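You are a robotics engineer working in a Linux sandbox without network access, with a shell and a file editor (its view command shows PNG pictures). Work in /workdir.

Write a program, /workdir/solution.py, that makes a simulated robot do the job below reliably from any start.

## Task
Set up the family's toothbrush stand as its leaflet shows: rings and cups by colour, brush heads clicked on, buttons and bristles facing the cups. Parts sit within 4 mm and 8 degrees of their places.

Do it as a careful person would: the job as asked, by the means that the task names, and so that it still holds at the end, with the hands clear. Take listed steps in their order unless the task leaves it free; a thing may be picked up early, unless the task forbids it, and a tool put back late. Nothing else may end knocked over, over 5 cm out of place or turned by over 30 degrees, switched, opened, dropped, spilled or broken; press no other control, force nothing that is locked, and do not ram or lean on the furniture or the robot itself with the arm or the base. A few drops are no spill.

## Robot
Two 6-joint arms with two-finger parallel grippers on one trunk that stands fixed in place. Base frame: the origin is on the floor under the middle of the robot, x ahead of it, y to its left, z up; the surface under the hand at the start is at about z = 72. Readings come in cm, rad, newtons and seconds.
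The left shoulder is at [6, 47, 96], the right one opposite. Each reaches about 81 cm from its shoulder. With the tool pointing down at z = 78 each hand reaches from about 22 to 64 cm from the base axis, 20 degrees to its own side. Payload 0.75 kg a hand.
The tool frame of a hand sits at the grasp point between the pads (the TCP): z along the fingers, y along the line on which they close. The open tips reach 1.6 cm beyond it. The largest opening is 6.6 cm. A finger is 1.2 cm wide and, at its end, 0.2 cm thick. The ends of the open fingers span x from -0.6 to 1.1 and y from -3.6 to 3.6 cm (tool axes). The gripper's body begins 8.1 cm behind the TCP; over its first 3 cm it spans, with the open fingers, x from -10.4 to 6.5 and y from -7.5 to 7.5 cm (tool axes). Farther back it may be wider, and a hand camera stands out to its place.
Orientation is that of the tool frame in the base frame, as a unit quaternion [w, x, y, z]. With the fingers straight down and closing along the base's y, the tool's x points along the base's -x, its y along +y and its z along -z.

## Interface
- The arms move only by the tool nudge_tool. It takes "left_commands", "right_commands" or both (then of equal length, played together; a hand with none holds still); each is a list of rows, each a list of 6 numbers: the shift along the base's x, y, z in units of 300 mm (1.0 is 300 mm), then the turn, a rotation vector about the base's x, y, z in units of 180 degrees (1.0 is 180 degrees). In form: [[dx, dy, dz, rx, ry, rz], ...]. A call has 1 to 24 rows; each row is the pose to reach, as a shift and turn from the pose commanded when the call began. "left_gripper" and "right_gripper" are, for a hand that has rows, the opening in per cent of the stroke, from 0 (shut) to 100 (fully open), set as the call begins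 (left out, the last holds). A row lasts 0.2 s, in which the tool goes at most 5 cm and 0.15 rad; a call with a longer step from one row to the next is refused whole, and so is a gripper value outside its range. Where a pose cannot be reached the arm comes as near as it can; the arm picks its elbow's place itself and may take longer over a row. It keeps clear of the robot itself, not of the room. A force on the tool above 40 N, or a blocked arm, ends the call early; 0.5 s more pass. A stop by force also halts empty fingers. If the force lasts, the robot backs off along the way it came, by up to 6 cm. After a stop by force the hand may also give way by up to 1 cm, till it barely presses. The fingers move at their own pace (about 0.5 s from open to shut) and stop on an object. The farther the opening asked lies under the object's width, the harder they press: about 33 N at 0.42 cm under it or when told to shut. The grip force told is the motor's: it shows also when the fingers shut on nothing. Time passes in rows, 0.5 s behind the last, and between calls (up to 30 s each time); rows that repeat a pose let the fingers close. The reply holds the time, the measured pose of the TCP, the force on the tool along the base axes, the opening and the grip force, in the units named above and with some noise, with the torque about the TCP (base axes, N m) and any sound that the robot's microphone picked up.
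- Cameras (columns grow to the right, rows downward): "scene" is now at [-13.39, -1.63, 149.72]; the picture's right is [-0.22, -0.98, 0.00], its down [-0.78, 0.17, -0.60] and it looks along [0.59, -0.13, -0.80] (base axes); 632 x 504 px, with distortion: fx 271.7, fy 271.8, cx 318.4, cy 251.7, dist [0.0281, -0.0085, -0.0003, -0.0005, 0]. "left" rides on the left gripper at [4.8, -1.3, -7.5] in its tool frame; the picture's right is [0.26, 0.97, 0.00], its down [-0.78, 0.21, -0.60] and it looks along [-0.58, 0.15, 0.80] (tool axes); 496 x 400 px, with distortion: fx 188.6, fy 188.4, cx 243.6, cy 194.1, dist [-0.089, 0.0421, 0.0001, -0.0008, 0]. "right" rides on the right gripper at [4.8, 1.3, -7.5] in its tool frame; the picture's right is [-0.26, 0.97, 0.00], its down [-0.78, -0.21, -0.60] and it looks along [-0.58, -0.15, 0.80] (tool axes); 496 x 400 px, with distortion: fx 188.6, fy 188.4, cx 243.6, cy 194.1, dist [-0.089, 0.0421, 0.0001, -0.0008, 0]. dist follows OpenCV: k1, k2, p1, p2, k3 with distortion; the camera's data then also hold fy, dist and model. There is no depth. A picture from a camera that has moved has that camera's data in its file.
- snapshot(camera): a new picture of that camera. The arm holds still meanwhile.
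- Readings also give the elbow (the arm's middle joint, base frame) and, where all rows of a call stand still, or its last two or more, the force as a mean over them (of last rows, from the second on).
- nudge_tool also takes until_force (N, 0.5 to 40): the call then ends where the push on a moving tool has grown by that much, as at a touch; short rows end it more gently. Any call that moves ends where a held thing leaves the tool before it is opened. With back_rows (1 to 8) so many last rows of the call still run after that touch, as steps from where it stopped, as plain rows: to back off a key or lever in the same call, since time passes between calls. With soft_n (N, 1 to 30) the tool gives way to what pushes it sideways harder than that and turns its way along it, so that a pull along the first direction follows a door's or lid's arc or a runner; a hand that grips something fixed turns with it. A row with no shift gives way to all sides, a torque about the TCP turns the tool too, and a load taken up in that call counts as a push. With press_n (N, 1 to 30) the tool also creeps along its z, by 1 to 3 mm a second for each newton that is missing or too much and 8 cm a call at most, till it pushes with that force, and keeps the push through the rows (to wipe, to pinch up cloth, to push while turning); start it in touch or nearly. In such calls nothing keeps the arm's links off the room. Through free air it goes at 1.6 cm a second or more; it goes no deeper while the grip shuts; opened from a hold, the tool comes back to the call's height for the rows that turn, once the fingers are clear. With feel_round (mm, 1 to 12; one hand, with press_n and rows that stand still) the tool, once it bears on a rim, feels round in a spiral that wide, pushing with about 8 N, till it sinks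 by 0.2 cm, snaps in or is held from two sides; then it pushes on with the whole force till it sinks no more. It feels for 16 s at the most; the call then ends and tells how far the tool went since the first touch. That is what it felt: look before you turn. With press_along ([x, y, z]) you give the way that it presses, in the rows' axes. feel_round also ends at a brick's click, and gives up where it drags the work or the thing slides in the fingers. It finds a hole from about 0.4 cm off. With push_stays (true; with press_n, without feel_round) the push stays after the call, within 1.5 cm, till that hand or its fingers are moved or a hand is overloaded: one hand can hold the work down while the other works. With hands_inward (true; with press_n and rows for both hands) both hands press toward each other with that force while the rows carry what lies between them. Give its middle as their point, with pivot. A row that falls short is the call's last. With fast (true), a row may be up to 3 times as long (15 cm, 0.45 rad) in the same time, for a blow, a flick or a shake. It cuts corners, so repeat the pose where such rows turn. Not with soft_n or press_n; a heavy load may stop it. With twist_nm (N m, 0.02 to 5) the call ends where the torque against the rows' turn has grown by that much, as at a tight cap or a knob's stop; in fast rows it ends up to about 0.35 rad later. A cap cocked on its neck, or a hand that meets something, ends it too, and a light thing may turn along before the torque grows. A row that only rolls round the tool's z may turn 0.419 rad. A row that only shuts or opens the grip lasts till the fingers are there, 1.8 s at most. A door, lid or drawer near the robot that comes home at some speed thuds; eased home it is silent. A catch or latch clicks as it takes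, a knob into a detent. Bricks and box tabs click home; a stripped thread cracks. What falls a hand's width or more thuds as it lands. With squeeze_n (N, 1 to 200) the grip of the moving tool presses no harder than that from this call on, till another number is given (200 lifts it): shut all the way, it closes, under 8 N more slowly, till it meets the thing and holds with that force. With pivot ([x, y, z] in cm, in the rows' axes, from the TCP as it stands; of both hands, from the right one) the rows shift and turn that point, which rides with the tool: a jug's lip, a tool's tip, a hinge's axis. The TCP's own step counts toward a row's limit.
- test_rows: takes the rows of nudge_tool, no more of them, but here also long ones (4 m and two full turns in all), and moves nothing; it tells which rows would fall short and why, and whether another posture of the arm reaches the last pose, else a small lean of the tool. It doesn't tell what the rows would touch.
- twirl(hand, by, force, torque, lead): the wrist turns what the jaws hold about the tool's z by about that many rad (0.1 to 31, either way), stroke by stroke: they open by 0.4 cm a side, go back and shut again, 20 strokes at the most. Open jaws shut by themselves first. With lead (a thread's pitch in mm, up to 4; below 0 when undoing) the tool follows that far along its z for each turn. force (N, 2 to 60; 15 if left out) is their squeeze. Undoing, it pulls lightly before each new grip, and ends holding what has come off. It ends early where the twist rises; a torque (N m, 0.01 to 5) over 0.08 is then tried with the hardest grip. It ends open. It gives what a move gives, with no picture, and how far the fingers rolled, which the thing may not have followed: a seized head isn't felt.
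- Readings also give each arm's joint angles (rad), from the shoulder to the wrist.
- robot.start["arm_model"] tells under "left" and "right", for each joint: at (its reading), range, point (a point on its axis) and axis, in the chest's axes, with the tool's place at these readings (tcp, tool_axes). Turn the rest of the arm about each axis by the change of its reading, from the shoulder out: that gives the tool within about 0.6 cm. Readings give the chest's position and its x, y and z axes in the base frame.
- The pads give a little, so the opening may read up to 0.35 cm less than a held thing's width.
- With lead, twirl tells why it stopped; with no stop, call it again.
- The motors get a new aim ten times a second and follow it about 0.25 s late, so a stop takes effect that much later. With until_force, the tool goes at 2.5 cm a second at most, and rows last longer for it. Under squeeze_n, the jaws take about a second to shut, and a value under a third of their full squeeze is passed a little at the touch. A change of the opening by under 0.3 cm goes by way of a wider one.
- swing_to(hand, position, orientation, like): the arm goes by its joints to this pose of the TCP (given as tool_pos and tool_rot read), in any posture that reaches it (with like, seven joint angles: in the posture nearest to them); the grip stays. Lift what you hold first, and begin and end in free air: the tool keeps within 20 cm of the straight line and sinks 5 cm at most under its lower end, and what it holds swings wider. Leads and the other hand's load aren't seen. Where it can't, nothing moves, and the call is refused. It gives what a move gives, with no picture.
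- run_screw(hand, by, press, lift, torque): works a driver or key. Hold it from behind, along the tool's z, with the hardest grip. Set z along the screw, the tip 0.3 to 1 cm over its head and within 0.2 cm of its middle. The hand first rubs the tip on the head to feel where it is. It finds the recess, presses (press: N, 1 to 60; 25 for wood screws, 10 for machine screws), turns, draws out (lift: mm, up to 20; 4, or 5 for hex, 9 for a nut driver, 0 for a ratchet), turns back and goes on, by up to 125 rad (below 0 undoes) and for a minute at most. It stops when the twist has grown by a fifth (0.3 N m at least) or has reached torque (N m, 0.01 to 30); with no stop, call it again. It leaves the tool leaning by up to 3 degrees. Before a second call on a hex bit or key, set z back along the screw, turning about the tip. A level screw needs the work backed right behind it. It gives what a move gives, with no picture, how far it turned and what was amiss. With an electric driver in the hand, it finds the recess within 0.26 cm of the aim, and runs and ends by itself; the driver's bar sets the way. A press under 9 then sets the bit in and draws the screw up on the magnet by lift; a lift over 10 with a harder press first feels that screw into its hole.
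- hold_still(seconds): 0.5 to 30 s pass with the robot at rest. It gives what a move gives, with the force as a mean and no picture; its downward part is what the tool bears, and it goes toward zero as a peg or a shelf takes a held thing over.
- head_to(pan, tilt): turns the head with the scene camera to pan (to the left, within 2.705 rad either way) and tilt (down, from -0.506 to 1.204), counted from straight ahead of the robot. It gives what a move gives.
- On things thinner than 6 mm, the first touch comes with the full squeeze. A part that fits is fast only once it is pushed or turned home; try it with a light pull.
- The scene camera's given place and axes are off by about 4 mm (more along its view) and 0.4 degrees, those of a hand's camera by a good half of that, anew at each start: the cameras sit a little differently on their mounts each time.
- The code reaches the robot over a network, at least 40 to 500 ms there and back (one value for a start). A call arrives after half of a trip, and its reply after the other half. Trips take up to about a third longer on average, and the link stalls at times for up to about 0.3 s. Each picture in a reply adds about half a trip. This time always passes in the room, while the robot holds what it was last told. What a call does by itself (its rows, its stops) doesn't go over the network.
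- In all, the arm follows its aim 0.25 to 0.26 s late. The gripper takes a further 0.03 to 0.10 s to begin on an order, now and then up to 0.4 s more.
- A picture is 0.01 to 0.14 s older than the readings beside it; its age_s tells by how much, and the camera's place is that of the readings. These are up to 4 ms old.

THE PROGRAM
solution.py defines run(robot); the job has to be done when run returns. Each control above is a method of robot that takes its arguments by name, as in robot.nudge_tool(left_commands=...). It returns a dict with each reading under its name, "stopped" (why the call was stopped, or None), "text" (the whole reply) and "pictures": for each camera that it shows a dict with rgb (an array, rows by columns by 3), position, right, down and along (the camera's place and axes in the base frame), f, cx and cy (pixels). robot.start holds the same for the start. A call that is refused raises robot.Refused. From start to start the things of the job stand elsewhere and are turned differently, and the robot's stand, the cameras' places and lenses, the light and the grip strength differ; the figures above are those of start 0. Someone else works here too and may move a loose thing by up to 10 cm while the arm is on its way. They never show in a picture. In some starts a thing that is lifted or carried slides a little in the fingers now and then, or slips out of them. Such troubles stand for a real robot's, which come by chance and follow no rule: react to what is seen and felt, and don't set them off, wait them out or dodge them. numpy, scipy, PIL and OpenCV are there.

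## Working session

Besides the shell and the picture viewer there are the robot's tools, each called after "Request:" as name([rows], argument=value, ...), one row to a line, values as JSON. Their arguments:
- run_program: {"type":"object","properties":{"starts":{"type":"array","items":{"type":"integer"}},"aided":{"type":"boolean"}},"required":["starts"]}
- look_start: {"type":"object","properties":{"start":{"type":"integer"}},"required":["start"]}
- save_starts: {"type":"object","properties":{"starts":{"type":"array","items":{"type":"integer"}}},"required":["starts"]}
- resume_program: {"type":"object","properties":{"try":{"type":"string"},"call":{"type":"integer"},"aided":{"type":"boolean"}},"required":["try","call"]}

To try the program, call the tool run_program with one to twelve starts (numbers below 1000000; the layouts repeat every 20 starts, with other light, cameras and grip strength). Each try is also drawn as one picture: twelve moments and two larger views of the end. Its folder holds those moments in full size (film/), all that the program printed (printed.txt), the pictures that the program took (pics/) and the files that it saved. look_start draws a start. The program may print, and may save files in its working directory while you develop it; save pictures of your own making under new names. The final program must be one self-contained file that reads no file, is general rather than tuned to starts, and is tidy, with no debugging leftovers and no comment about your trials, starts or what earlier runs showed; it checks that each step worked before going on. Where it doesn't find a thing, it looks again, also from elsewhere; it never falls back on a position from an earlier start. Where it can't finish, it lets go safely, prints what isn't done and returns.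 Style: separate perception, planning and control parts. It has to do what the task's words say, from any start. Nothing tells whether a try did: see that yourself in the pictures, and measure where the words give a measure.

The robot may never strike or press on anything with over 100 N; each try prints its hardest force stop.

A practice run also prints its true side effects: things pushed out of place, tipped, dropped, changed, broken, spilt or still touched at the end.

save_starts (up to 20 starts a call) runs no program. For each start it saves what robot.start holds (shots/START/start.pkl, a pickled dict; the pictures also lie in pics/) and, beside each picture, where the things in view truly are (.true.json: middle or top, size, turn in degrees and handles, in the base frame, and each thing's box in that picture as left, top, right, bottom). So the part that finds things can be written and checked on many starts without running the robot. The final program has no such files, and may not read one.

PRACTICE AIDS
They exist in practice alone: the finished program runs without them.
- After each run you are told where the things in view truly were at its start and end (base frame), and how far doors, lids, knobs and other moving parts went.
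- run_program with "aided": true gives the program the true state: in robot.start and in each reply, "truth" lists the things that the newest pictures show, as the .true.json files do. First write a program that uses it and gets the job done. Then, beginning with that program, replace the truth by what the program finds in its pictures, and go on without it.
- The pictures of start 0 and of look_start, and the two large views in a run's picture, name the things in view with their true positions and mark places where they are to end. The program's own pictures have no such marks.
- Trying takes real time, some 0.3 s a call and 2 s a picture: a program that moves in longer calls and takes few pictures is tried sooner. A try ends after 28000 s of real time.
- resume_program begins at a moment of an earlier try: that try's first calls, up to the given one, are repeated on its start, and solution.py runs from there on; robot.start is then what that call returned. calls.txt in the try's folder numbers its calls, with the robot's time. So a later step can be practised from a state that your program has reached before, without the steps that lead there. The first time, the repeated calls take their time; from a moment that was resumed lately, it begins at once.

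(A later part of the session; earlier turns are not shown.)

```bash
cd /workdir; cat src/e_find.py
```

```text
# ======================================================================================
# Perception: finding the stand and the parts
# ======================================================================================

def balance_colours(views):
    """Sets each eye's gain so that the tray's grey mat looks the same to all."""
    middle = np.array([(x, y, 72.5) for x in range(32, 52) for y in range(-18, 19)], float)
    for eye in {view.eye for view in views}:
        rgb = np.vstack([sample(v.rgb, v.project(middle[v.sees(middle)])) for v in views if v.eye is eye]).astype(float)
        grey = rgb[(rgb[:, 0] < 1.08 * rgb[:, 2]) & (np.ptp(rgb, axis=1) < 0.25 * rgb[:, 1]) & (rgb[:, 1] > 55)]
        if len(grey) > 50:
            darker = grey[grey[:, 1] < 1.25 * np.percentile(grey[:, 1], 35)]
            eye.gain = np.array([108, 113, 118]) / darker[:, 1].mean() / np.median(darker / darker[:, 1:2], axis=0)


def resting(shape, turn):
    """The pose in which a shape, turned about so, rests on the level z = 0 with its middle over the origin."""
    across = np.cross(UP, turn[:, 2])
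    turns = [rotation(across * pitch) @ turn for pitch in rad(np.arange(-8, 9))]
    turn = min(turns, key=lambda t: t[2] @ shape.middle - (shape.cloud @ t[2]).min())
    return make_pose(np.r_[-turn[:2] @ shape.middle, -(shape.cloud @ turn[2]).min()], turn)


def contrast(within, round_about):
    return within / within.sum() - round_about / round_about.sum()


class Votes:
    """For each cell of a grid over the table, the share of the views that see each tint there."""

    CELL = 0.45

    def __init__(self, views, floor, layers):
        """floor gives the height of the lowest layer at the grid's points."""
        x, y = np.meshgrid(np.arange(18, 82, self.CELL), np.arange(-58, 54, self.CELL), indexing="ij")
        self.base = np.stack([x, y, 0 * x], -1)
        self.base[..., 2] = floor(self.base)
        self.cells = self.base + UP * self.CELL * np.arange(layers)[:, None, None, None]
        counts = np.zeros((len(TINTS),) + self.cells.shape[:3], np.uint8)
        for view in views:
            tints = np.array([view.tints_at(layer) for layer in self.cells])
            for index, count in enumerate(counts):
                count += tints == index
        self.seen = len(views) - counts[0]
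        self.shares = {name: count / (self.seen + np.float32(0.7)) for name, count in zip(TINTS, counts)}

    def match(self, tint, kernel):
        return sum(cv2.filter2D(layer, -1, weights, borderType=cv2.BORDER_CONSTANT)
                   for layer, weights in zip(self.shares[tint], kernel) if weights.any())

    def offsets(self, reach, layers):
        steps = np.arange(-int(reach / self.CELL), int(reach / self.CELL) + 1) * self.CELL
        z, x, y = np.meshgrid(np.arange(layers) * self.CELL, steps, steps, indexing="ij")
        return np.stack([x, y, z], -1)

    def candidates(self, shape, tint, poses, count):
        """The best places for a shape that is of the tint within and of other tints round about."""
        scores = []
        for pose in poses:
            local = apply(inverse(pose), self.offsets(shape.extent + 1.5, len(self.cells)) + UP * self.CELL)
            distance = shape.distance(local)
            within = (distance < 0.02) & (local[..., 2] > shape.plain[0]) & (local[..., 2] < shape.plain[1])
            round_about = (distance > 0.45) & (distance < 1.2)
            if shape is RING and pose[2, 2] > 0.9:
                within &= distance > -0.6
                round_about[2:] = False
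            scores.append(self.match(tint, contrast(within, round_about)))
        best, which = np.max(scores, axis=0), np.argmax(scores, axis=0)
        peaks = np.argwhere(best >= cv2.dilate(best, np.ones((7, 7))))
        peaks = sorted(map(tuple, peaks), key=lambda cell: -best[cell])[:count]
        return [(best[cell], shifted(poses[which[cell]], self.base[cell] - UP * self.CELL)) for cell in peaks]

    def forget(self, part):
        near = np.linalg.norm(self.base[..., :2] - part.middle[:2], axis=-1) < part.shape.extent + 1
        cells = np.zeros(self.seen.shape, bool)
        cells[:, near] = part.distance(self.cells[:, near]) < 0.6
        self.shares[part.colour][cells] = 0

    def clutter(self, world):
        """Points on what else stands about: holders on the tray, cloths beside it and the leaflet behind it."""
        inside, local = world.inside_tray(self.base), apply(inverse(world.stand), self.base)
        holders = (self.shares["wood"][1] > 0.5) & (inside > 1.2) & ~np.isfinite(STAND.top(local, 1.0))
        cloths = (sum(self.shares[tint][2] for tint in COLOURS) > 0.72) & (inside < -1)
        leaflet = (self.shares["pale"][1] > 0.7) & (inside < -2) & (local[..., 0] > 5) & (np.abs(local[..., 1]) < 20)
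        for part in world.known():
            cloths &= part.distance(self.cells[2]) > 2
            leaflet &= part.distance(self.cells[1]) > 1.5
        leaflet = cv2.morphologyEx(leaflet.astype(np.uint8), cv2.MORPH_OPEN, np.ones((1, 9))) > 0
        leaflet &= ~np.roll(leaflet, 1, axis=0)
        lean = UP + 0.2 * world.stand[:3, 0]
        points = np.vstack([self.cells[1][holders], self.cells[5][cloths]] + [self.base[leaflet] + lean * z for z in range(22)])
        return points[np.unique(np.floor(points / 0.9), axis=0, return_index=True)[1]]


def find_stand(world, views):
    """Finds the stand by its rows of coloured labels and socket rims, and then the tray's outline."""
    votes = Votes(views, lambda points: 71.0, 15)
    x, y, _ = np.moveaxis(votes.offsets(3.5, 1)[0], -1, 0)
    label, rim, marks = np.maximum(np.abs(x) - 0.6, np.abs(y) - 2.2), np.abs(np.hypot(x, y) - 1.77) - 0.2, []
    for colour, place in zip(COLOURS, STAND.PLACES):
        for edge, ahead, lift in ((label, STAND.LABELS, 0), (rim, 0, 2)):
            kernel = contrast(edge < 0, (edge > 0.4) & (edge < 1))
            answer = [cv2.filter2D(layer, -1, kernel) for layer in votes.shares[colour][lift:lift + 13]]
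            marks.append((np.array([ahead, place, 0]), np.sqrt(np.maximum(answer, 0))))
    best = (0, None)
    for yaw in rad(np.arange(-36, 37, 2)):
        score = np.mean([np.roll(answer, np.rint(-rotation(UP * yaw) @ spot / votes.CELL).astype(int)[:2], axis=(1, 2))
                         for spot, answer in marks], axis=0)
        cell = np.unravel_index(score.argmax(), score.shape)
        if score[cell] > best[0]:
            best = score[cell], upright(votes.cells[cell] - UP * STAND.DECK, yaw)
    fit = Fit(STAND, best[1], views, freedom(0.3, (0, 0, 0.025))) if best[0] > 0.2 else None
    print("stand", best[0], fit and fit.support)  #DBG
    if not fit or fit.support < 0.3:
        raise Trouble("the stand wasn't found")
    world.stand = fit.pose
    votes = Votes(views, lambda points: world.stand[2, 3] + STAND.TRAY, 1)
    mat = (votes.shares["mat"][0] > 0.3) | np.isfinite(STAND.top(apply(inverse(world.stand), votes.base)))
    mat = cv2.morphologyEx(mat.astype(np.uint8), cv2.MORPH_OPEN, np.ones((5, 5)))
    _, regions, sizes, _ = cv2.connectedComponentsWithStats(mat)
    local = apply(inverse(world.stand), votes.base[regions == 1 + sizes[1:, cv2.CC_STAT_AREA].argmax()])
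    low, high = np.percentile(local, [0.3, 99.7], axis=0)
    world.tray, world.tray_size = world.stand @ make_pose((low + high) / 2), (high - low)[:2] / 2 + 0.9


def best_views(views, pose, shape, screens, count=7):
    points = apply(pose, shape.cloud[::max(1, len(shape.cloud) // 20)])
    worth = [v.sees(points, screens).mean() * v.focal / np.linalg.norm(v.position - points.mean(axis=0)) for v in views]
    return [views[i] for i in np.argsort(worth)[::-1][:count] if worth[i] > 0]


def screens_near(world, pose, *but):
    return [world] + [p for p in world.known(*but) if np.linalg.norm((p.middle - pose[:3, 3])[:2]) < 16]


def locate(world, part, pose, views, doubt=0.3):
    """Fits a part that rests about at pose.  The fit's mark tells how well its front was seen."""
    shape, screens = part.shape, screens_near(world, pose, part)
    views = best_views(views, pose, shape, screens)
    if shape is RING:
        flat = lean_of(pose) < 0.06 and abs(world.inside_tray(pose[:3, 3])) > 1.5
        columns = freedom((doubt, doubt, 0.06 if flat else doubt), np.array([1, 1, 0]) * (0.01 if flat else 0.6 * doubt), pose[:3, :3])
    elif lean_of(pose) < 0.06:
        columns = freedom((doubt, doubt, 0.06), (0.008, 0.008, 0.8 * doubt * (shape is TUBE)))
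    else:
        columns = freedom(doubt, 0.3 * doubt * np.array([1, 1, 2 * (shape is TUBE)]), pose[:3, :3])
    fit = Fit(shape, pose, views, columns, screens=screens)
    fit.mark = 0
    if shape.mark and fit.count:
        turned, fit.mark = turn_to_mark(shape, fit.pose, [fit.aligned(view) for view in views], screens)
        if fit.mark > 0.3:
            fit.pose = turned
    return fit


def locate_held(part, tool, views, screens, doubt=0.35):
    """Fits a part between the fingers, where it may have slid along the pads or swung about their axis."""
    columns = freedom((doubt, 0.08, doubt), (0.012, 0.35 * doubt, 0.012), tool[:3, :3])
    if part.shape is TUBE:
        columns = np.c_[columns, np.r_[0, 0, 0, 0.1 * part.pose[:3, 2]]]
    return Fit(part.shape, part.pose, views, columns, pivot=apply(tool, (0.3, 0, 0.6)), screens=screens)


def locate_goal(world, part, views, screens):
    """Where the part's place is by these views, and the views aligned on what bears it."""
    if part.shape in (RING, HEAD):
        handle = world.seated(HANDLE, part.place)
        others = [s for s in screens if s is not handle]
        fit = Fit(HANDLE, handle.pose, views, freedom(0.25, (0.008, 0.008, 0)), screens=others)
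        goal = world.goal(part.shape, part.place, fit.pose)
    else:
        pivot = world.goal(part.shape, part.place)[:3, 3]
        fit = Fit(STAND, world.stand, views, freedom(0.25, (0, 0, 0.006)), pivot=pivot, screens=screens)
        goal = world.goal(part.shape, part.place, fit.pose)
    print("   goal fit %.2f n %d spread %.2f" % (fit.support, fit.count, fit.spread), (goal - world.goal(part.shape, part.place))[:3, 3].round(2), [s.round(2) for s in fit.slips.values()])  #DBG
    if fit.support < 0.3:
        raise Trouble(f"the place of the {part} isn't seen")
    return goal, [fit.aligned(view) for view in views]


def presence(world, part, view):
    """The share of a part's outline that a view shows in the part's tint; None if the view can't tell."""
    shape = part.shape
    cloud = shape.cloud[(shape.cloud[:, 2] >= shape.plain[0]) & (shape.cloud[:, 2] <= min(shape.plain[1], SHOULDER))]
    points = apply(part.pose, cloud[::max(1, len(cloud) // 60)])
    seen = view.sees(points, [world] + world.known(part))
    if seen.mean() < 0.6 or np.linalg.norm(view.position - part.middle) > view.focal * shape.radius / 1.8:
        return None
    tinted = cv2.dilate((view.tints == TINTS.index(part.colour)).astype(np.uint8), np.ones((3, 3)))
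    return sample(tinted, view.project(points[seen]), cv2.INTER_NEAREST).mean()


def gone(world, views):
    """The loose parts that these views should show and don't."""
    shares = {part: [share for view in views if (share := presence(world, part, view)) is not None]
              for part in world.known() if not part.seated}
    print("   presence", " ".join("%s%s:%s" % (p.shape.kind[:2], p.colour[0].upper() * (p.colour != "pale"), "/".join("%.0f" % (x * 10) for x in s)) for p, s in shares.items() if s and min(s) < 0.6))  #DBG
    return [part for part, seen in shares.items() if seen and max(seen) < 0.25]


def review(world, views):
    """Finds each loose part anew where it was, or else forgets it."""
    for part in world.known():
        if not part.seated:
            fit = locate(world, part, part.pose, views)
            part.pose = fit.pose if fit.support + 0.2 * fit.mark > 0.42 else None


def find_parts(world, views):
    """Looks for every part whose pose isn't known, standing or else lying, and notes what else is about."""
    votes = Votes(views, lambda points: world.ground(points) + Votes.CELL, 34)
    for part in world.known():
        votes.forget(part)
    for lying, shape in itertools.product((False, True), (CUP, TUBE, HANDLE, HEAD, RING)):
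        if lying:
            poses = [resting(shape, rotation(UP * rad(yaw)) @ rotation([0, np.pi / 2, 0])) for yaw in range(0, 360, 15)]
        else:
            poses = [upright((0, 0, 0), rad(yaw)) for yaw in (range(0, 180, 20) if shape is TUBE else [0])]
        for part in world.parts:
            if part.shape is shape and part.pose is None:
                for score, pose in votes.candidates(shape, part.colour, poses, 10 if lying else 5):
                    fit = locate(world, part, pose, views) if score > 0.15 else None
                    if fit: print("  cand", part, lying, "%.2f sup %.2f mark %.2f n %d" % (score, fit.support, fit.mark, fit.count), fit.pose[:3, 3].round(1))  #DBG
                    if fit and fit.support + 0.2 * fit.mark > 0.45 and all(p.distance(apply(fit.pose, shape.middle)) > 0 for p in world.known()):
                        part.pose = fit.pose
                        votes.forget(part)
                        break
    world.clutter = votes.clutter(world)
```

```bash
cd /workdir; cat src/f_plan.py
```

```text
# ======================================================================================
# Planning
# ======================================================================================

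# heights: where on its axis a part is held, best first.  bites: how far along the fingers that point lies.
# spare: how much wider than the part the fingers open.  depth: how far it goes into or onto its place.
Grip = namedtuple("Grip", "heights bites spare squeeze depth symmetry")
GRIPS = {HANDLE: Grip((6.0, 4.5, 10.2), (0.3, 0.9), 2.4, 200, 1.7, 360),
         RING: Grip((0.9, 0.5), (1.1,), 1.8, 200, 2.65, 10),
         HEAD: Grip((1.6, 2.6), (0.5, 1.15), 2.4, 200, 1.75, 360),
         TUBE: Grip((4.5, 3.4), (0.3, 0.9), 2.6, 18, 1.7, 180),
         CUP: Grip((6.3, 4.5), (0.3,), 1.2, 18, 0.6, 10)}
LIFT, OPEN = 3.4, 1.2
# The robot's platform, with the berth that the arms give it: the height of its top, and balls along its front edge.
PLATFORM_TOP = 83.0
PLATFORM_EDGE = np.array([(16.5, y, z, 3.3) for y in range(-36, 37, 2) for z in (80, 77)])
Access = namedtuple("Access", "cost grasp away opening")
Transfer = namedtuple("Transfer", "cost arm part goal pick place final")


def width_at(shape, grasp):
    """How wide a part is between the fingers of a grasp."""
    depth, width, _ = shape.section_at(apply(grasp, (0.3, 0, 0.6))[2])
    return 2 * np.hypot(depth * grasp[0, 1], width * grasp[1, 1])


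@cache
def grasps_of(shape):
    """Tool poses in a part's frame, what each costs, and its kind: grasps that the part's symmetry makes alike."""
    grip, poses, costs, kinds = GRIPS[shape], [], [], {}
    options = itertools.product(enumerate(grip.heights), enumerate(grip.bites), (0, 15, 25, 35, 42, 50, 58, 66, 75, 90, 105, 120),
                                (0, 180), range(0, 360, 10))
    for (high, height), (deep, bite), tilt, roll, heading in options:
        poses.append(make_pose(UP * height, hand_turn(rad(heading), rad(tilt), rad(roll))) @ make_pose((-0.3, 0, -bite)))
        costs.append(high + 1.5 * deep + ((tilt - 38) / 22) ** 2 + roll / 90)
        kinds.setdefault((height, bite, tilt, roll, heading % grip.symmetry), []).append(len(poses) - 1)
    return np.array(poses), np.array(costs), np.array(list(kinds.values()))


def grasps_like(shape, grasp):
    """One grasp and those that the part's symmetry makes alike, in the same form."""
    poses = np.array([upright((0, 0, 0), rad(yaw)) @ grasp for yaw in range(0, 360, GRIPS[shape].symmetry)])
    return poses, np.zeros(len(poses)), np.arange(len(poses))[None]


def arm_balls(chain, q):
    _, points, _ = chain.frames(q)
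    centres = np.vstack([np.linspace(chain.shoulder, points[2], 6), np.linspace(points[2], points[4], 8)[1:]])
    return np.c_[centres, np.full(len(centres), 4.0)]


class Space:
    """What one arm has to keep clear of, as balls."""

    def __init__(self, world, arm, other=None, without=()):
        self.world, self.arm, self.chain = world, arm, arm.chain
        points = np.vstack([part.cloud for part in world.known(arm.part, *without)] + [world.clutter])
        self.balls = np.vstack([np.c_[points, np.full(len(points), 0.45)], PLATFORM_EDGE])
        if other:
            self.avoid(np.vstack([Hand(other.tool, other.opening).balls(), arm_balls(other.chain, other.joints)]))

    def avoid(self, balls):
        self.balls = np.vstack([self.balls, balls + [0, 0, 0, 1.5]])

    def apart_from(self, pose, shape):
        """The same space without the top of the handle that a ring or a head at this pose sits on."""
        space = copy.copy(self)
        if shape in (RING, HEAD):
            space.balls = self.balls[np.linalg.norm((self.balls[:, :3] - pose[:3, 3]) / [1.6, 1.6, 3.2], axis=1) > 1]
        return space

    def headroom(self, hand):
        """The room under the hand; the fingertips may come much nearer to the ground than the rest."""
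        below = np.where(hand.corners[:, 0] < PLATFORM_EDGE[0, 0], PLATFORM_TOP, self.world.ground(hand.corners, 0.3))
        above = hand.corners[:, 2] - below
        return np.where(apply(hand.back, hand.corners)[:, 2] > 0, 6 * above - 0.3, above - 0.3).min()

    def gap(self, q, opening, load=None, target=None):
        """The room round the arm, up to 2 cm.  load: a shape and its pose in the hand.  target: points between the fingers."""
        hand = Hand(self.chain.forward(q), opening)
        gaps = [2.0, self.headroom(hand)]
        local = apply(hand.back, self.balls[:, :3])
        near = (np.abs(local - [-3, 0, -7.2]) - [9.5, 7.5, 8.8]).max(axis=1) < self.balls[:, 3] + 2
        if near.any():
            gaps.append((hand.distance(self.balls[near, :3]) - self.balls[near, 3]).min())
        if target is not None:
            gaps.append((hand.distance(target).min() - 0.15) * 4)
        if load and min(gaps) > 0:
            shape, pose = load[0], hand.tool @ load[1]
            near = np.linalg.norm(self.balls[:, :3] - apply(pose, shape.middle), axis=1) < shape.extent + self.balls[:, 3] + 2
            if near.any():
                gaps.append((shape.distance(apply(inverse(pose), self.balls[near, :3])) - self.balls[near, 3]).min())
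            cloud = apply(pose, shape.cloud)
            gaps.append((cloud[:, 2] - self.world.ground(cloud, 1.0)).min() - 0.3)
        links = arm_balls(self.chain, q)[6:]
        high = self.balls[self.balls[:, 2] + self.balls[:, 3] > links[:, 2].min() - 6]
        if len(high) and min(gaps) > 0:
            gaps.append((cdist(links[:, :3], high[:, :3]) - links[:, 3:] - high[:, 3]).min())
        return min(gaps)

    def line_gap(self, tool, shift, opening, target=None):
        """The least room on a straight way from a tool pose."""
        least = 2.0
        for share in np.linspace(1, 0, int(np.linalg.norm(shift) / 1.2) + 2)[:-1]:
            q = self.chain.solve(shifted(tool, shift * share))
            least = min(least, self.gap(q, opening, target=target) if self.chain.strain(q) < np.inf else -1)
            if least < 0:
                break
        return least

    def access(self, shape, pose, grasp):
        """How the hand gets to a grasp on a part at pose, or away from it; None if it can't."""
        tool, target, width = pose @ grasp, apply(pose, shape.cloud), width_at(shape, grasp)
        if Hand(tool, width).distance(target).min() < -0.22:
            return None
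        q, best = self.chain.solve(tool), None
        opening = min(STROKE, width + GRIPS[shape].spare)
        if self.gap(q, width + 1.0) > self.gap(q, opening) + 0.15 < 0.9:
            opening = min(opening, width + 1.0)
        room = self.gap(q, opening, target=target)
        if room > 0:
            room = min(room, self.line_gap(tool, UP * LIFT, width))
        back = -tool[:3, 2]
        for extra, way in ((0, back), (0.2, UP), (0.3, unit(back * [1, 1, 0] + UP * 0.3))) if room > 0 else ():
            away = way * (3.5 + 1.1 * shape.radius)
            least = min(room, self.line_gap(tool, away, opening, target))
            if least > 0 and self.gap(self.chain.solve(shifted(tool, away)), opening, target=target) > 0.5:
                cost = extra + 3 * max(1 - least, 0) ** 2
                best = best if best and best.cost <= cost else Access(cost, grasp, away, opening)
                if least == room:
                    break
        return best

    def raised(self, q, level):
        """The joint angles with the tool lifted to a level, and drawn in as far as that needs."""
        tool = self.chain.forward(q)
        inward = unit((self.chain.shoulder - tool[:3, 3]) * [1, 1, 0])
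        tries = self.chain.solve(np.array([shifted(tool, UP * max(level - tool[2, 3], 0) + inward * d) for d in range(0, 16, 2)]))
        good = tries[self.chain.strain(tries) < np.inf]
        return good[0] if len(good) else q

    def way_out(self, q, opening, load):
        """Joint angles from q along the roomiest straight line into the open; None if there is none."""
        tool, gap = self.chain.forward(q), self.gap(q, opening, load)
        if gap >= OPEN:
            return [q]
        best, merit = None, min(gap, 0.1) - 0.4
        ways = unit(np.array([way for way in itertools.product((0, -1, 1), repeat=3) if any(way)]))
        for way in np.vstack([UP, ways @ tool[:3, :3].T, ways]):
            path, least = [q], np.inf
            for reach in np.arange(0.7, 14, 0.7):
                path.append(self.chain.solve(shifted(tool, way * reach)))
                if not np.abs(path[-1] - path[-2]).max() < 0.2:
                    break
                gap = self.gap(path[-1], opening, load)
                least = min(least, gap - 0.04 * reach)
                if least <= merit:
                    break
                if gap >= OPEN:
                    best, merit = path, least
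                    break
        return best

    def route(self, goal, opening, load=None):
        """The way to the goal as stretches of joint waypoints, each with its pace; None if none is found."""
        chain = self.chain
        outward, inward = (self.way_out(q, opening, load) for q in (self.arm.joints, goal))
        if not outward or not inward:
            return None
        start, end = outward[-1], inward[-1]
        levels = min(chain.forward(q)[2, 3] for q in (start, end)) + np.array([3, 6, 9, 12, 15, 19, 24])

        @cache
        def clear(a, b, room):
            count = int((np.abs(np.subtract(a, b)) * [60, 60, 45, 20, 22, 12]).sum() / 1.5) + 2
            return all(self.gap(q, opening, load) > room for q in np.random.default_rng(0).permutation(np.linspace(a, b, count)))

        def ways():
            yield OPEN - 0.2, []
            for room, level in itertools.product((OPEN - 0.2, 0.6), levels):
                yield room, [self.raised(start, level), self.raised(end, level)]
            chance = np.random.default_rng(1)
            for _ in range(300):
                first, last = (self.raised(q + chance.normal(size=6) * chance.choice([0, 0.1]), chance.choice(levels)) for q in (start, end))
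                middle = self.raised((first + last) / 2 + chance.normal(size=6) * 0.2, chance.choice(levels))
                if max(chain.strain(q) for q in (first, middle, last)) < np.inf:
                    yield 0.6, [first, middle, last]

        for room, way in ways():
            legs = list(itertools.pairwise(tuple(q) for q in [start] + way + [end]))
            if all(clear(a, b, room) for a, b in legs):
                legs = [([np.array(b)], 1.8 if load else 2.4) for a, b in legs if np.abs(np.subtract(a, b)).max() > 1e-3]
                return [leg for leg in [(outward[1:], 1.0)] + legs + [(inward[-2::-1], 1.0)] if leg[0]]
        return None


class Site:
    """The grasps that one arm has on a part at one pose, worked out as they are asked for."""

    def __init__(self, space, shape, pose, grasps):
        self.space, self.shape, self.pose, self.known = space.apart_from(pose, shape), shape, pose, {}
        self.grasps, costs, self.kinds = grasps
        tools, chain = pose @ self.grasps, space.chain
        strain = np.maximum(*(chain.strain(chain.solve(shifted(tools, UP * z))) for z in (0, LIFT + 1.5)))
        slant = np.abs(tools[:, 2, 1])
        self.costs = np.where((slant < 0.4) & (tools[:, 2, 2] < -0.05), strain + costs / 2 + 30 * slant ** 2, np.inf)
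        self.bounds = self.costs[self.kinds].min(axis=1)

    def best(self, kind):
            best = None
            for i in sorted(self.kinds[kind], key=lambda i: self.costs[i]):
                if self.costs[i] >= (best.cost - 0.1 if best else np.inf):
                    break
                access = self.space.access(self.shape, self.pose, self.grasps[i])
                if access and (not best or access.cost + self.costs[i] < best.cost):
                    best = access._replace(cost=access.cost + self.costs[i])
            self.known[kind] = best
        return self.known[kind]


class Planner:
    """Plans how to take one part nearer to its place."""

    def __init__(self, world, arms, part, without=()):
        self.world, self.part, self.shape = world, part, part.shape
        self.spaces = [Space(world, arm, without=[part, *without]) for arm in arms]
        self.here = self.sites(part.pose)

    def sites(self, pose):
        return [Site(space, self.shape, pose, grasps_of(self.shape)) for space in self.spaces]

    def link(self, starts, ends, final=False):
        """The cheapest transfer by one arm between two poses, or None."""
        best = None
        options = [(bound, i, kind) for i in range(len(starts))
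                   for kind, bound in enumerate(starts[i].bounds + ends[i].bounds) if bound < np.inf]
        for bound, i, kind in sorted(options):
            if best and bound > best.cost - 0.2:
                break
            pick = starts[i].best(kind)
            place = pick and ends[i].best(kind)
            if place and (not best or pick.cost + place.cost < best.cost):
                best = Transfer(pick.cost + place.cost, starts[i].space.arm, self.part, ends[i].pose, pick, place, final)
        return best

    def spots(self, toward, room, count=10):
        """Free places on the tray, roomy ones on the way to a point first."""
        world, half = self.world, self.world.tray_size
        grid = apply(world.tray, [(x, y, 0) for x in np.arange(-half[0], half[0]) for y in np.arange(-half[1], half[1])])
        grid = grid[(world.inside_tray(grid) > room + 0.8) & ~np.isfinite(STAND.top(apply(inverse(world.stand), grid), room + 1.5))]
        free = cdist(grid[:, :2], np.vstack([self.spaces[0].balls[:, :3], world.pins])[:, :2]).min(axis=1) - room
        cost = 0.1 * np.linalg.norm(grid - toward, axis=1) + 0.04 * np.linalg.norm(grid - self.part.middle, axis=1) - np.minimum(free, 4.5)
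        cost[free < 1.0] = np.inf
        for _ in range(count):
            if len(cost) and cost.min() < np.inf:
                spot = grid[cost.argmin()]
                cost[np.linalg.norm(grid - spot, axis=1) < 4] = np.inf
                yield spot

    def standing(self, goal):
        """Poses in which the part may be stood on the tray, turned as nearly as at its goal as can be."""
        spots = list(self.spots(goal[:3, 3], self.shape.radius))
        for yaw in sorted(range(-180, 180, 40), key=abs) if GRIPS[self.shape].symmetry > 10 else [0]:
            for spot in spots[:10 if abs(yaw) < 30 else 4]:
                yield upright(spot, yaw_of(goal) + rad(yaw))

    def lying(self, goal):
        """Poses in which the part may be laid on the tray, as it lies now but turned about the vertical."""
        for spot in self.spots(goal[:3, 3], self.shape.extent, 4):
            for yaw in (45, -45, 90, -90, 135, -135, 180, 0):
                yield shifted(resting(self.shape, rotation(UP * rad(yaw)) @ self.part.pose[:3, :3]), spot)

    def direct(self, goal):
        return self.link(self.here, self.sites(goal), final=True)

    def staged(self, goal):
        """A transfer to a pose on the tray from which the goal is easier to reach."""
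        there, best, fallback, found = self.sites(goal), None, None, 0
        for pose in self.standing(goal):
            sites = self.sites(pose)
            first = self.link(self.here, sites)
            second = first and self.link(sites, there)
            fallback = fallback or first
            if second:
                found += 1
                best = min(best or first._replace(cost=np.inf), first._replace(cost=first.cost + second.cost), key=lambda t: t.cost)
                if found == 3:
                    break
        return best or fallback and fallback._replace(cost=fallback.cost + 30)

    def relaid(self, goal):
        """A transfer that lays a lying part so that it can be stood up next."""
        for pose in self.lying(goal):
            sites = self.sites(pose)
            first = self.link(self.here, sites)
            if first and any(self.link(sites, self.sites(up)) for up in itertools.islice(self.standing(goal), 3)):
                return first._replace(cost=first.cost + 40)
        return None

    def roundabout(self, goal):
        return self.staged(goal) or (self.relaid(goal) if lean_of(self.part.pose) > 1 else None)

    def aside(self, goal, point):
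        """A transfer to a pose on the tray that is well away from a point."""
        poses = (pose for pose in self.standing(shifted(goal, 2 * (self.world.tray[:3, 3] - point)))
                 if np.linalg.norm(pose[:2, 3] - point[:2]) > 12)
        return next(filter(None, (self.link(self.here, self.sites(pose)) for pose in poses)), None)

    def onward(self, goal, final):
        """Where the first arm can put the part as it now holds it: at the goal, or else anywhere on the tray."""
        space = self.spaces[0]
        grasps = grasps_like(self.shape, inverse(space.arm.in_hand))
        for pose in itertools.chain([goal] * final, self.standing(goal), self.lying(goal) if self.shape is not RING else ()):
            place = Site(space, self.shape, pose, grasps).best(0)
            if place:
                return Transfer(place.cost, space.arm, self.part, pose, None, place, pose is goal)
        return None


def plan_step(world, arms, parts, goal):
    """The next move toward having one of the parts, the fittest first, at the goal; None if there is none."""
    planners, plans = [], []
    for rank, part in enumerate(parts):
        planners.append(Planner(world, arms, part))
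        plan = planners[-1].direct(goal)
        plans += [plan._replace(cost=plan.cost + 2 * rank)] if plan else []
        if any(plan.cost < 2 * rank + 4 for plan in plans):
            break
    if all(plan.cost > 9 for plan in plans):
        plans += filter(None, [planners[0].roundabout(goal)])
    return min(plans, key=lambda plan: plan.cost) if plans else plan_clearing(world, arms, parts[0], goal)


def plan_clearing(world, arms, part, goal):
    """A move that takes aside a loose part that keeps the hands from this one or from its goal."""
    ends = np.array([part.middle, goal[:3, 3]])
    for other in sorted(world.known(part), key=lambda p: cdist([p.middle], ends).min()):
        if not other.seated and cdist([other.middle], ends).min() < 14:
            planner = Planner(world, arms, part, [other])
            plan = (planner.direct(goal) or planner.roundabout(goal)) and Planner(world, arms, other).aside(goal, part.middle)
            if plan:
                return plan
    return None


def plan_views(space, focus, bearings, points, screens, distances):
    """Joint angles from which an arm's camera sees the points, best first.  bearings: pairs of azimuth and cost."""
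    seat, options = space.arm.eye.seat, []
    for (azimuth, cost), distance, elevation in itertools.product(bearings, distances, (15, 27, 40)):
        eye = focus + distance * (rotation(UP * azimuth) @ [np.cos(rad(elevation)), 0, np.sin(rad(elevation))])
        axes = hand_turn(azimuth + np.pi, rad(76 - elevation))
        options.append((cost + distance / 6 + ((elevation - 25) / 20) ** 2, make_pose(eye - axes @ seat[:3, 3], axes), eye))
    joints = space.chain.solve(np.array([tool for _, tool, _ in options]))
    costs = space.chain.strain(joints) / 3 + [cost for cost, _, _ in options]
    good = []
    for i in np.argsort(costs)[:np.isfinite(costs).sum()]:
        if len(good) < 15 and space.gap(joints[i], STROKE) > OPEN:
            hidden = np.any([screen.hides(points, options[i][2]) for screen in screens], axis=0)
            good.append((costs[i] + 6 * hidden.mean(), i))
    return [(cost, joints[i]) for cost, i in sorted(good)]
```

```bash
cd /workdir; cat src/g_control.py
```

```text
# ======================================================================================
# Control
# ======================================================================================

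class Arm:
    """One arm's state, and the aims that make up for its sag and for the play of its sticking joints."""

    PLAY = np.array([4.3, 11.5, 8.3, 2.3, 1.9, 3.7]) / 1000
    SAG = np.array([0, 0.17, 0.17, 0.8, 0.43, 0.8]) / 1000
    STIFFNESS = np.array([100, 260, 235, 50, 100, 50]) * 100

    def __init__(self, side, start):
        self.side, self.hand = side, 1 if side == "left" else -1
        self.model = Chain(start["arm_model"][side], make_pose(start["chest position"], np.transpose(start["chest axes"])))
        self.read(start)
        self.eye = Eye(start["pictures"][side], self.model, self.model.forward(self.reading))
        self.aim, self.bias = self.reading.copy(), np.zeros(6)
        self.part, self.in_hand = None, None

    def read(self, reply):
        self.angles = reply[self.side + "_joint angles"]
        q = np.array(self.angles)[Chain.JOINTS]
        self.reading = self.model.refine(make_pose(reply[self.side + "_tool_pos"], self.model.forward(q)[:3, :3]), q)
        self.opening, self.force = reply[self.side + "_opening"], np.array(reply[self.side + "_contact_force"])

    @property
    def chain(self):
        return self.eye.chain

    @property
    def joints(self):
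        return self.reading + self.eye.zeros

    @property
    def tool(self):
        return self.chain.forward(self.joints)

    def screens(self, near):
        """What of this arm hides things from a camera; from afar its rough bulk will do."""
        hand = Hand(self.tool, self.opening)
        return [Balls(arm_balls(self.chain, self.joints)), hand if near else Balls(hand.balls())]

    def stance(self, x, y, z, heading, tilt, roll):
        """The joint angles for a pose that is given for the left arm, in degrees, and mirrored for the right one."""
        return self.chain.solve(make_pose((x, y * self.hand, z), hand_turn(*rad([heading * self.hand, tilt, roll * self.hand]))))

    def slant(self, point):
        """A way down to a point on which each of the three big joints keeps turning."""
        outward = unit((point - self.chain.shoulder) * [1, 1, 0])
        return 0.4 * outward + 0.3 * self.hand * np.cross(outward, UP) - UP

    def rest_aim(self, q):
        """The aim under which the joints rest at q, in the middle of their play."""
        tool, points, axes = self.chain.frames(q)
        weights = ((points[2], 2), (points[4], 4), (apply(tool, (-2, 0, -11)), 6))
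        moment = sum(np.cross(axes, place - points)[:, 2] * (np.arange(6) < joints) for place, joints in weights)
        return q - self.eye.zeros + self.SAG * moment + self.bias

    def aims(self, path):
        """The aims that lead along a path of joint angles, and the way that each joint last turns."""
        way, aims, reached = np.zeros(6), [], self.joints
        for q in path:
            moving = np.abs(q - reached) > 3e-4
            way, reached = np.where(moving, np.sign(q - reached), way), np.where(moving, q, reached)
            aims.append(self.rest_aim(q) + way * self.PLAY)
        return aims, way


class Rig:
    """The robot's controls: joint paths, the grippers and the cameras."""

    def __init__(self, robot):
        self.robot = robot
        self.arms = [Arm(side, robot.start) for side in SIDES]
        self.head = Eye(robot.start["pictures"]["scene"])
        for arm in self.arms:
            self.anchor(arm)

    def other(self, arm):
        return self.arms[arm is self.arms[0]]

    def read(self, reply):
        for arm in self.arms:
            arm.read(reply)
            if arm.part:
                arm.part.pose = arm.tool @ arm.in_hand
                arm.part.clicked |= "snap" in str(reply.get("heard"))
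        DEBUG["t"] = reply["t"]  #DBG
        return reply

    def anchor(self, arm):
        """Gives the arm a known aim where it stands; rows count from the last aim."""
        arm.aim = arm.rest_aim(arm.joints)
        pose = arm.model.forward(arm.aim)
        quaternion = np.roll(Rotation.from_matrix(pose[:3, :3]).as_quat(), 1)
        try:
            self.read(self.robot.swing_to(hand=arm.side, position=pose[:3, 3].tolist(),
                                          orientation=quaternion.tolist(), like=list(arm.angles)))
        except self.robot.Refused:
            arm.aim = arm.rest_aim(arm.joints)

    def send(self, aims, **options):
        """Plays lists of aims, one for each arm named; returns the last reply."""
        for arm, todo in aims.items():
            aims[arm] = []
            for a, b in zip([arm.aim] + todo, todo):
                step = difference(arm.model.forward(b), arm.model.forward(a))
                count = int(max(np.linalg.norm(step[:3]) / 4.6, np.linalg.norm(step[3:]) / 0.14)) + 1
                aims[arm] += list(np.linspace(a, b, count + 1)[1:])
        length = max(map(len, aims.values()))
        for chunk in np.array_split(np.arange(length), -(-length // 24)):
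            for arm, todo in aims.items():
                begin, rows = arm.model.forward(arm.aim), [todo[min(i, len(todo) - 1)] for i in chunk]
                options[arm.side + "_commands"] = [
                    (difference(arm.model.forward(q), begin) / np.repeat([30, np.pi], 3)).tolist() for q in rows]
                arm.aim = rows[-1]
            reply = self.read(self.robot.nudge_tool(**options))
            if reply.get("heard"): print("   SOUND", reply["heard"])  #DBG
            if reply["stopped"] or "out of reach" in reply["text"]:
                print("STOP", reply["stopped"], [l for l in reply["text"].split("\n") if "reach" in l])  #DBG
                for arm in aims:
                    self.anchor(arm)
                raise Trouble(f"the arm was stopped: {reply['stopped'] or 'out of reach'}")
        return reply

    def travel(self, routes, pace=2.4, free=True):
        """Moves arms through their joint waypoints, easing in and out, at about pace cm a row."""
        paths, lengths = {}, {}
        for arm, route in routes.items():
            corners = [arm.joints] + list(route)
            paths[arm] = np.vstack([corners[:1]] + [np.linspace(a, b, 5)[1:] for a, b in zip(corners, corners[1:])])
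            tools = [arm.chain.forward(q) for q in paths[arm]]
            steps = np.array([difference(b, a) for a, b in zip(tools, tools[1:])])
            costs = np.c_[np.linalg.norm(steps[:, :3], axis=1), 28 * np.linalg.norm(steps[:, 3:], axis=1),
                          20 * np.abs(np.diff(paths[arm], axis=0))].max(axis=1)
            lengths[arm] = np.r_[0, np.cumsum(costs + 1e-9)]
        rows = max(length[-1] for length in lengths.values()) / pace + 2
        legs = int(rows / 19) + 1
        ease = (1 - np.cos(np.linspace(0, np.pi, int(rows / legs) + 1)[1:])) / 2
        for leg in range(legs):
            aims, ways = {}, {}
            for arm, length in lengths.items():
                marks = (leg + ease) / legs * length[-1]
                aims[arm], ways[arm] = arm.aims(np.array([np.interp(marks, length, q) for q in paths[arm].T]).T)
                if leg == legs - 1:
                    aims[arm] += [aims[arm][-1]] * 2 + [arm.rest_aim(paths[arm][-1])]
            self.send(aims)
        for arm, path in paths.items():
            if free:
                arm.bias = np.clip(arm.bias + 0.5 * (path[-1] - arm.joints) * np.abs(ways[arm]), -0.03, 0.03)

    def straight(self, arm, goal, pace=1.0, free=True):
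        """Moves the tool along a straight line to a pose."""
        start = arm.tool
        count = int(np.linalg.norm(difference(goal, start)[:3]) / 2) + 1
        route = arm.chain.solve(np.array([between(start, goal, (i + 1) / count) for i in range(count)]))
        if not np.isfinite(route).all() or np.abs(route[-1] - arm.joints).max() > 1.2:
            raise Trouble("a straight move is out of reach")
        self.travel({arm: route}, pace, free)

    def shift(self, arm, shifts):
        """Shifts the aim without turning it, which the arm follows more finely than a turn."""
        start = arm.model.forward(arm.aim)
        self.send({arm: [arm.model.refine(shifted(start, shift), arm.aim) for shift in shifts]})

    def glide(self, arm, point, target):
        """Brings a point that rides with the tool down to a target, on a slant on which no joint has to turn back."""
        way = arm.slant(target)
        for left in (0.75, 0.5, 0.25, 0):
            miss = target - way * left - apply(arm.tool, point)
            self.shift(arm, [miss / 2, miss] + [miss + way * 0.1, miss + way * 0.1 - UP * 0.6] * (left == 0))
            print("   glide", left, ((apply(arm.tool, point) - target + way * left) * 10).round(1), arm.force)  #DBG

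    def press(self, arm, point, forces):
        """Pushes straight down at a point that rides with the tool, ever harder till the held part clicks, and eases off."""
        give = -arm.chain.jacobian(arm.joints, apply(arm.tool, point))[2] / arm.STIFFNESS
        rest = arm.rest_aim(arm.joints) + np.sign(give) * arm.PLAY
        before, start = apply(arm.tool, point), arm.joints  #DBG
        for force in forces:
            if not arm.part.clicked:
                self.send({arm: list(np.linspace(arm.aim, rest + give * force, 4)[1:])})
                print("   press", force, ((apply(arm.tool, point) - before) * 10).round(1), arm.force, ((arm.joints - start) * 1000).round(0), arm.part.clicked)  #DBG
        self.send({arm: list(np.linspace(arm.aim, arm.rest_aim(arm.joints), 6)[1:])})

    def grip(self, arm, opening, squeeze=200):
        share = float(np.clip(100 * opening / STROKE, 0, 100))
        self.send({arm: [arm.aim] * (7 if opening == 0 else 3)}, squeeze_n=squeeze, **{arm.side + "_gripper": share})

    def look(self, arm=None):
        """A picture from an arm's camera, or else from the head's."""
        side = arm.side if arm else "scene"
        picture = self.robot.snapshot(camera=side)["pictures"][side]
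        if not arm:
            return View(picture, self.head)
        view = View(picture, arm.eye, arm.reading, arm.opening)
        arm.reading = view.joints
        return view
```

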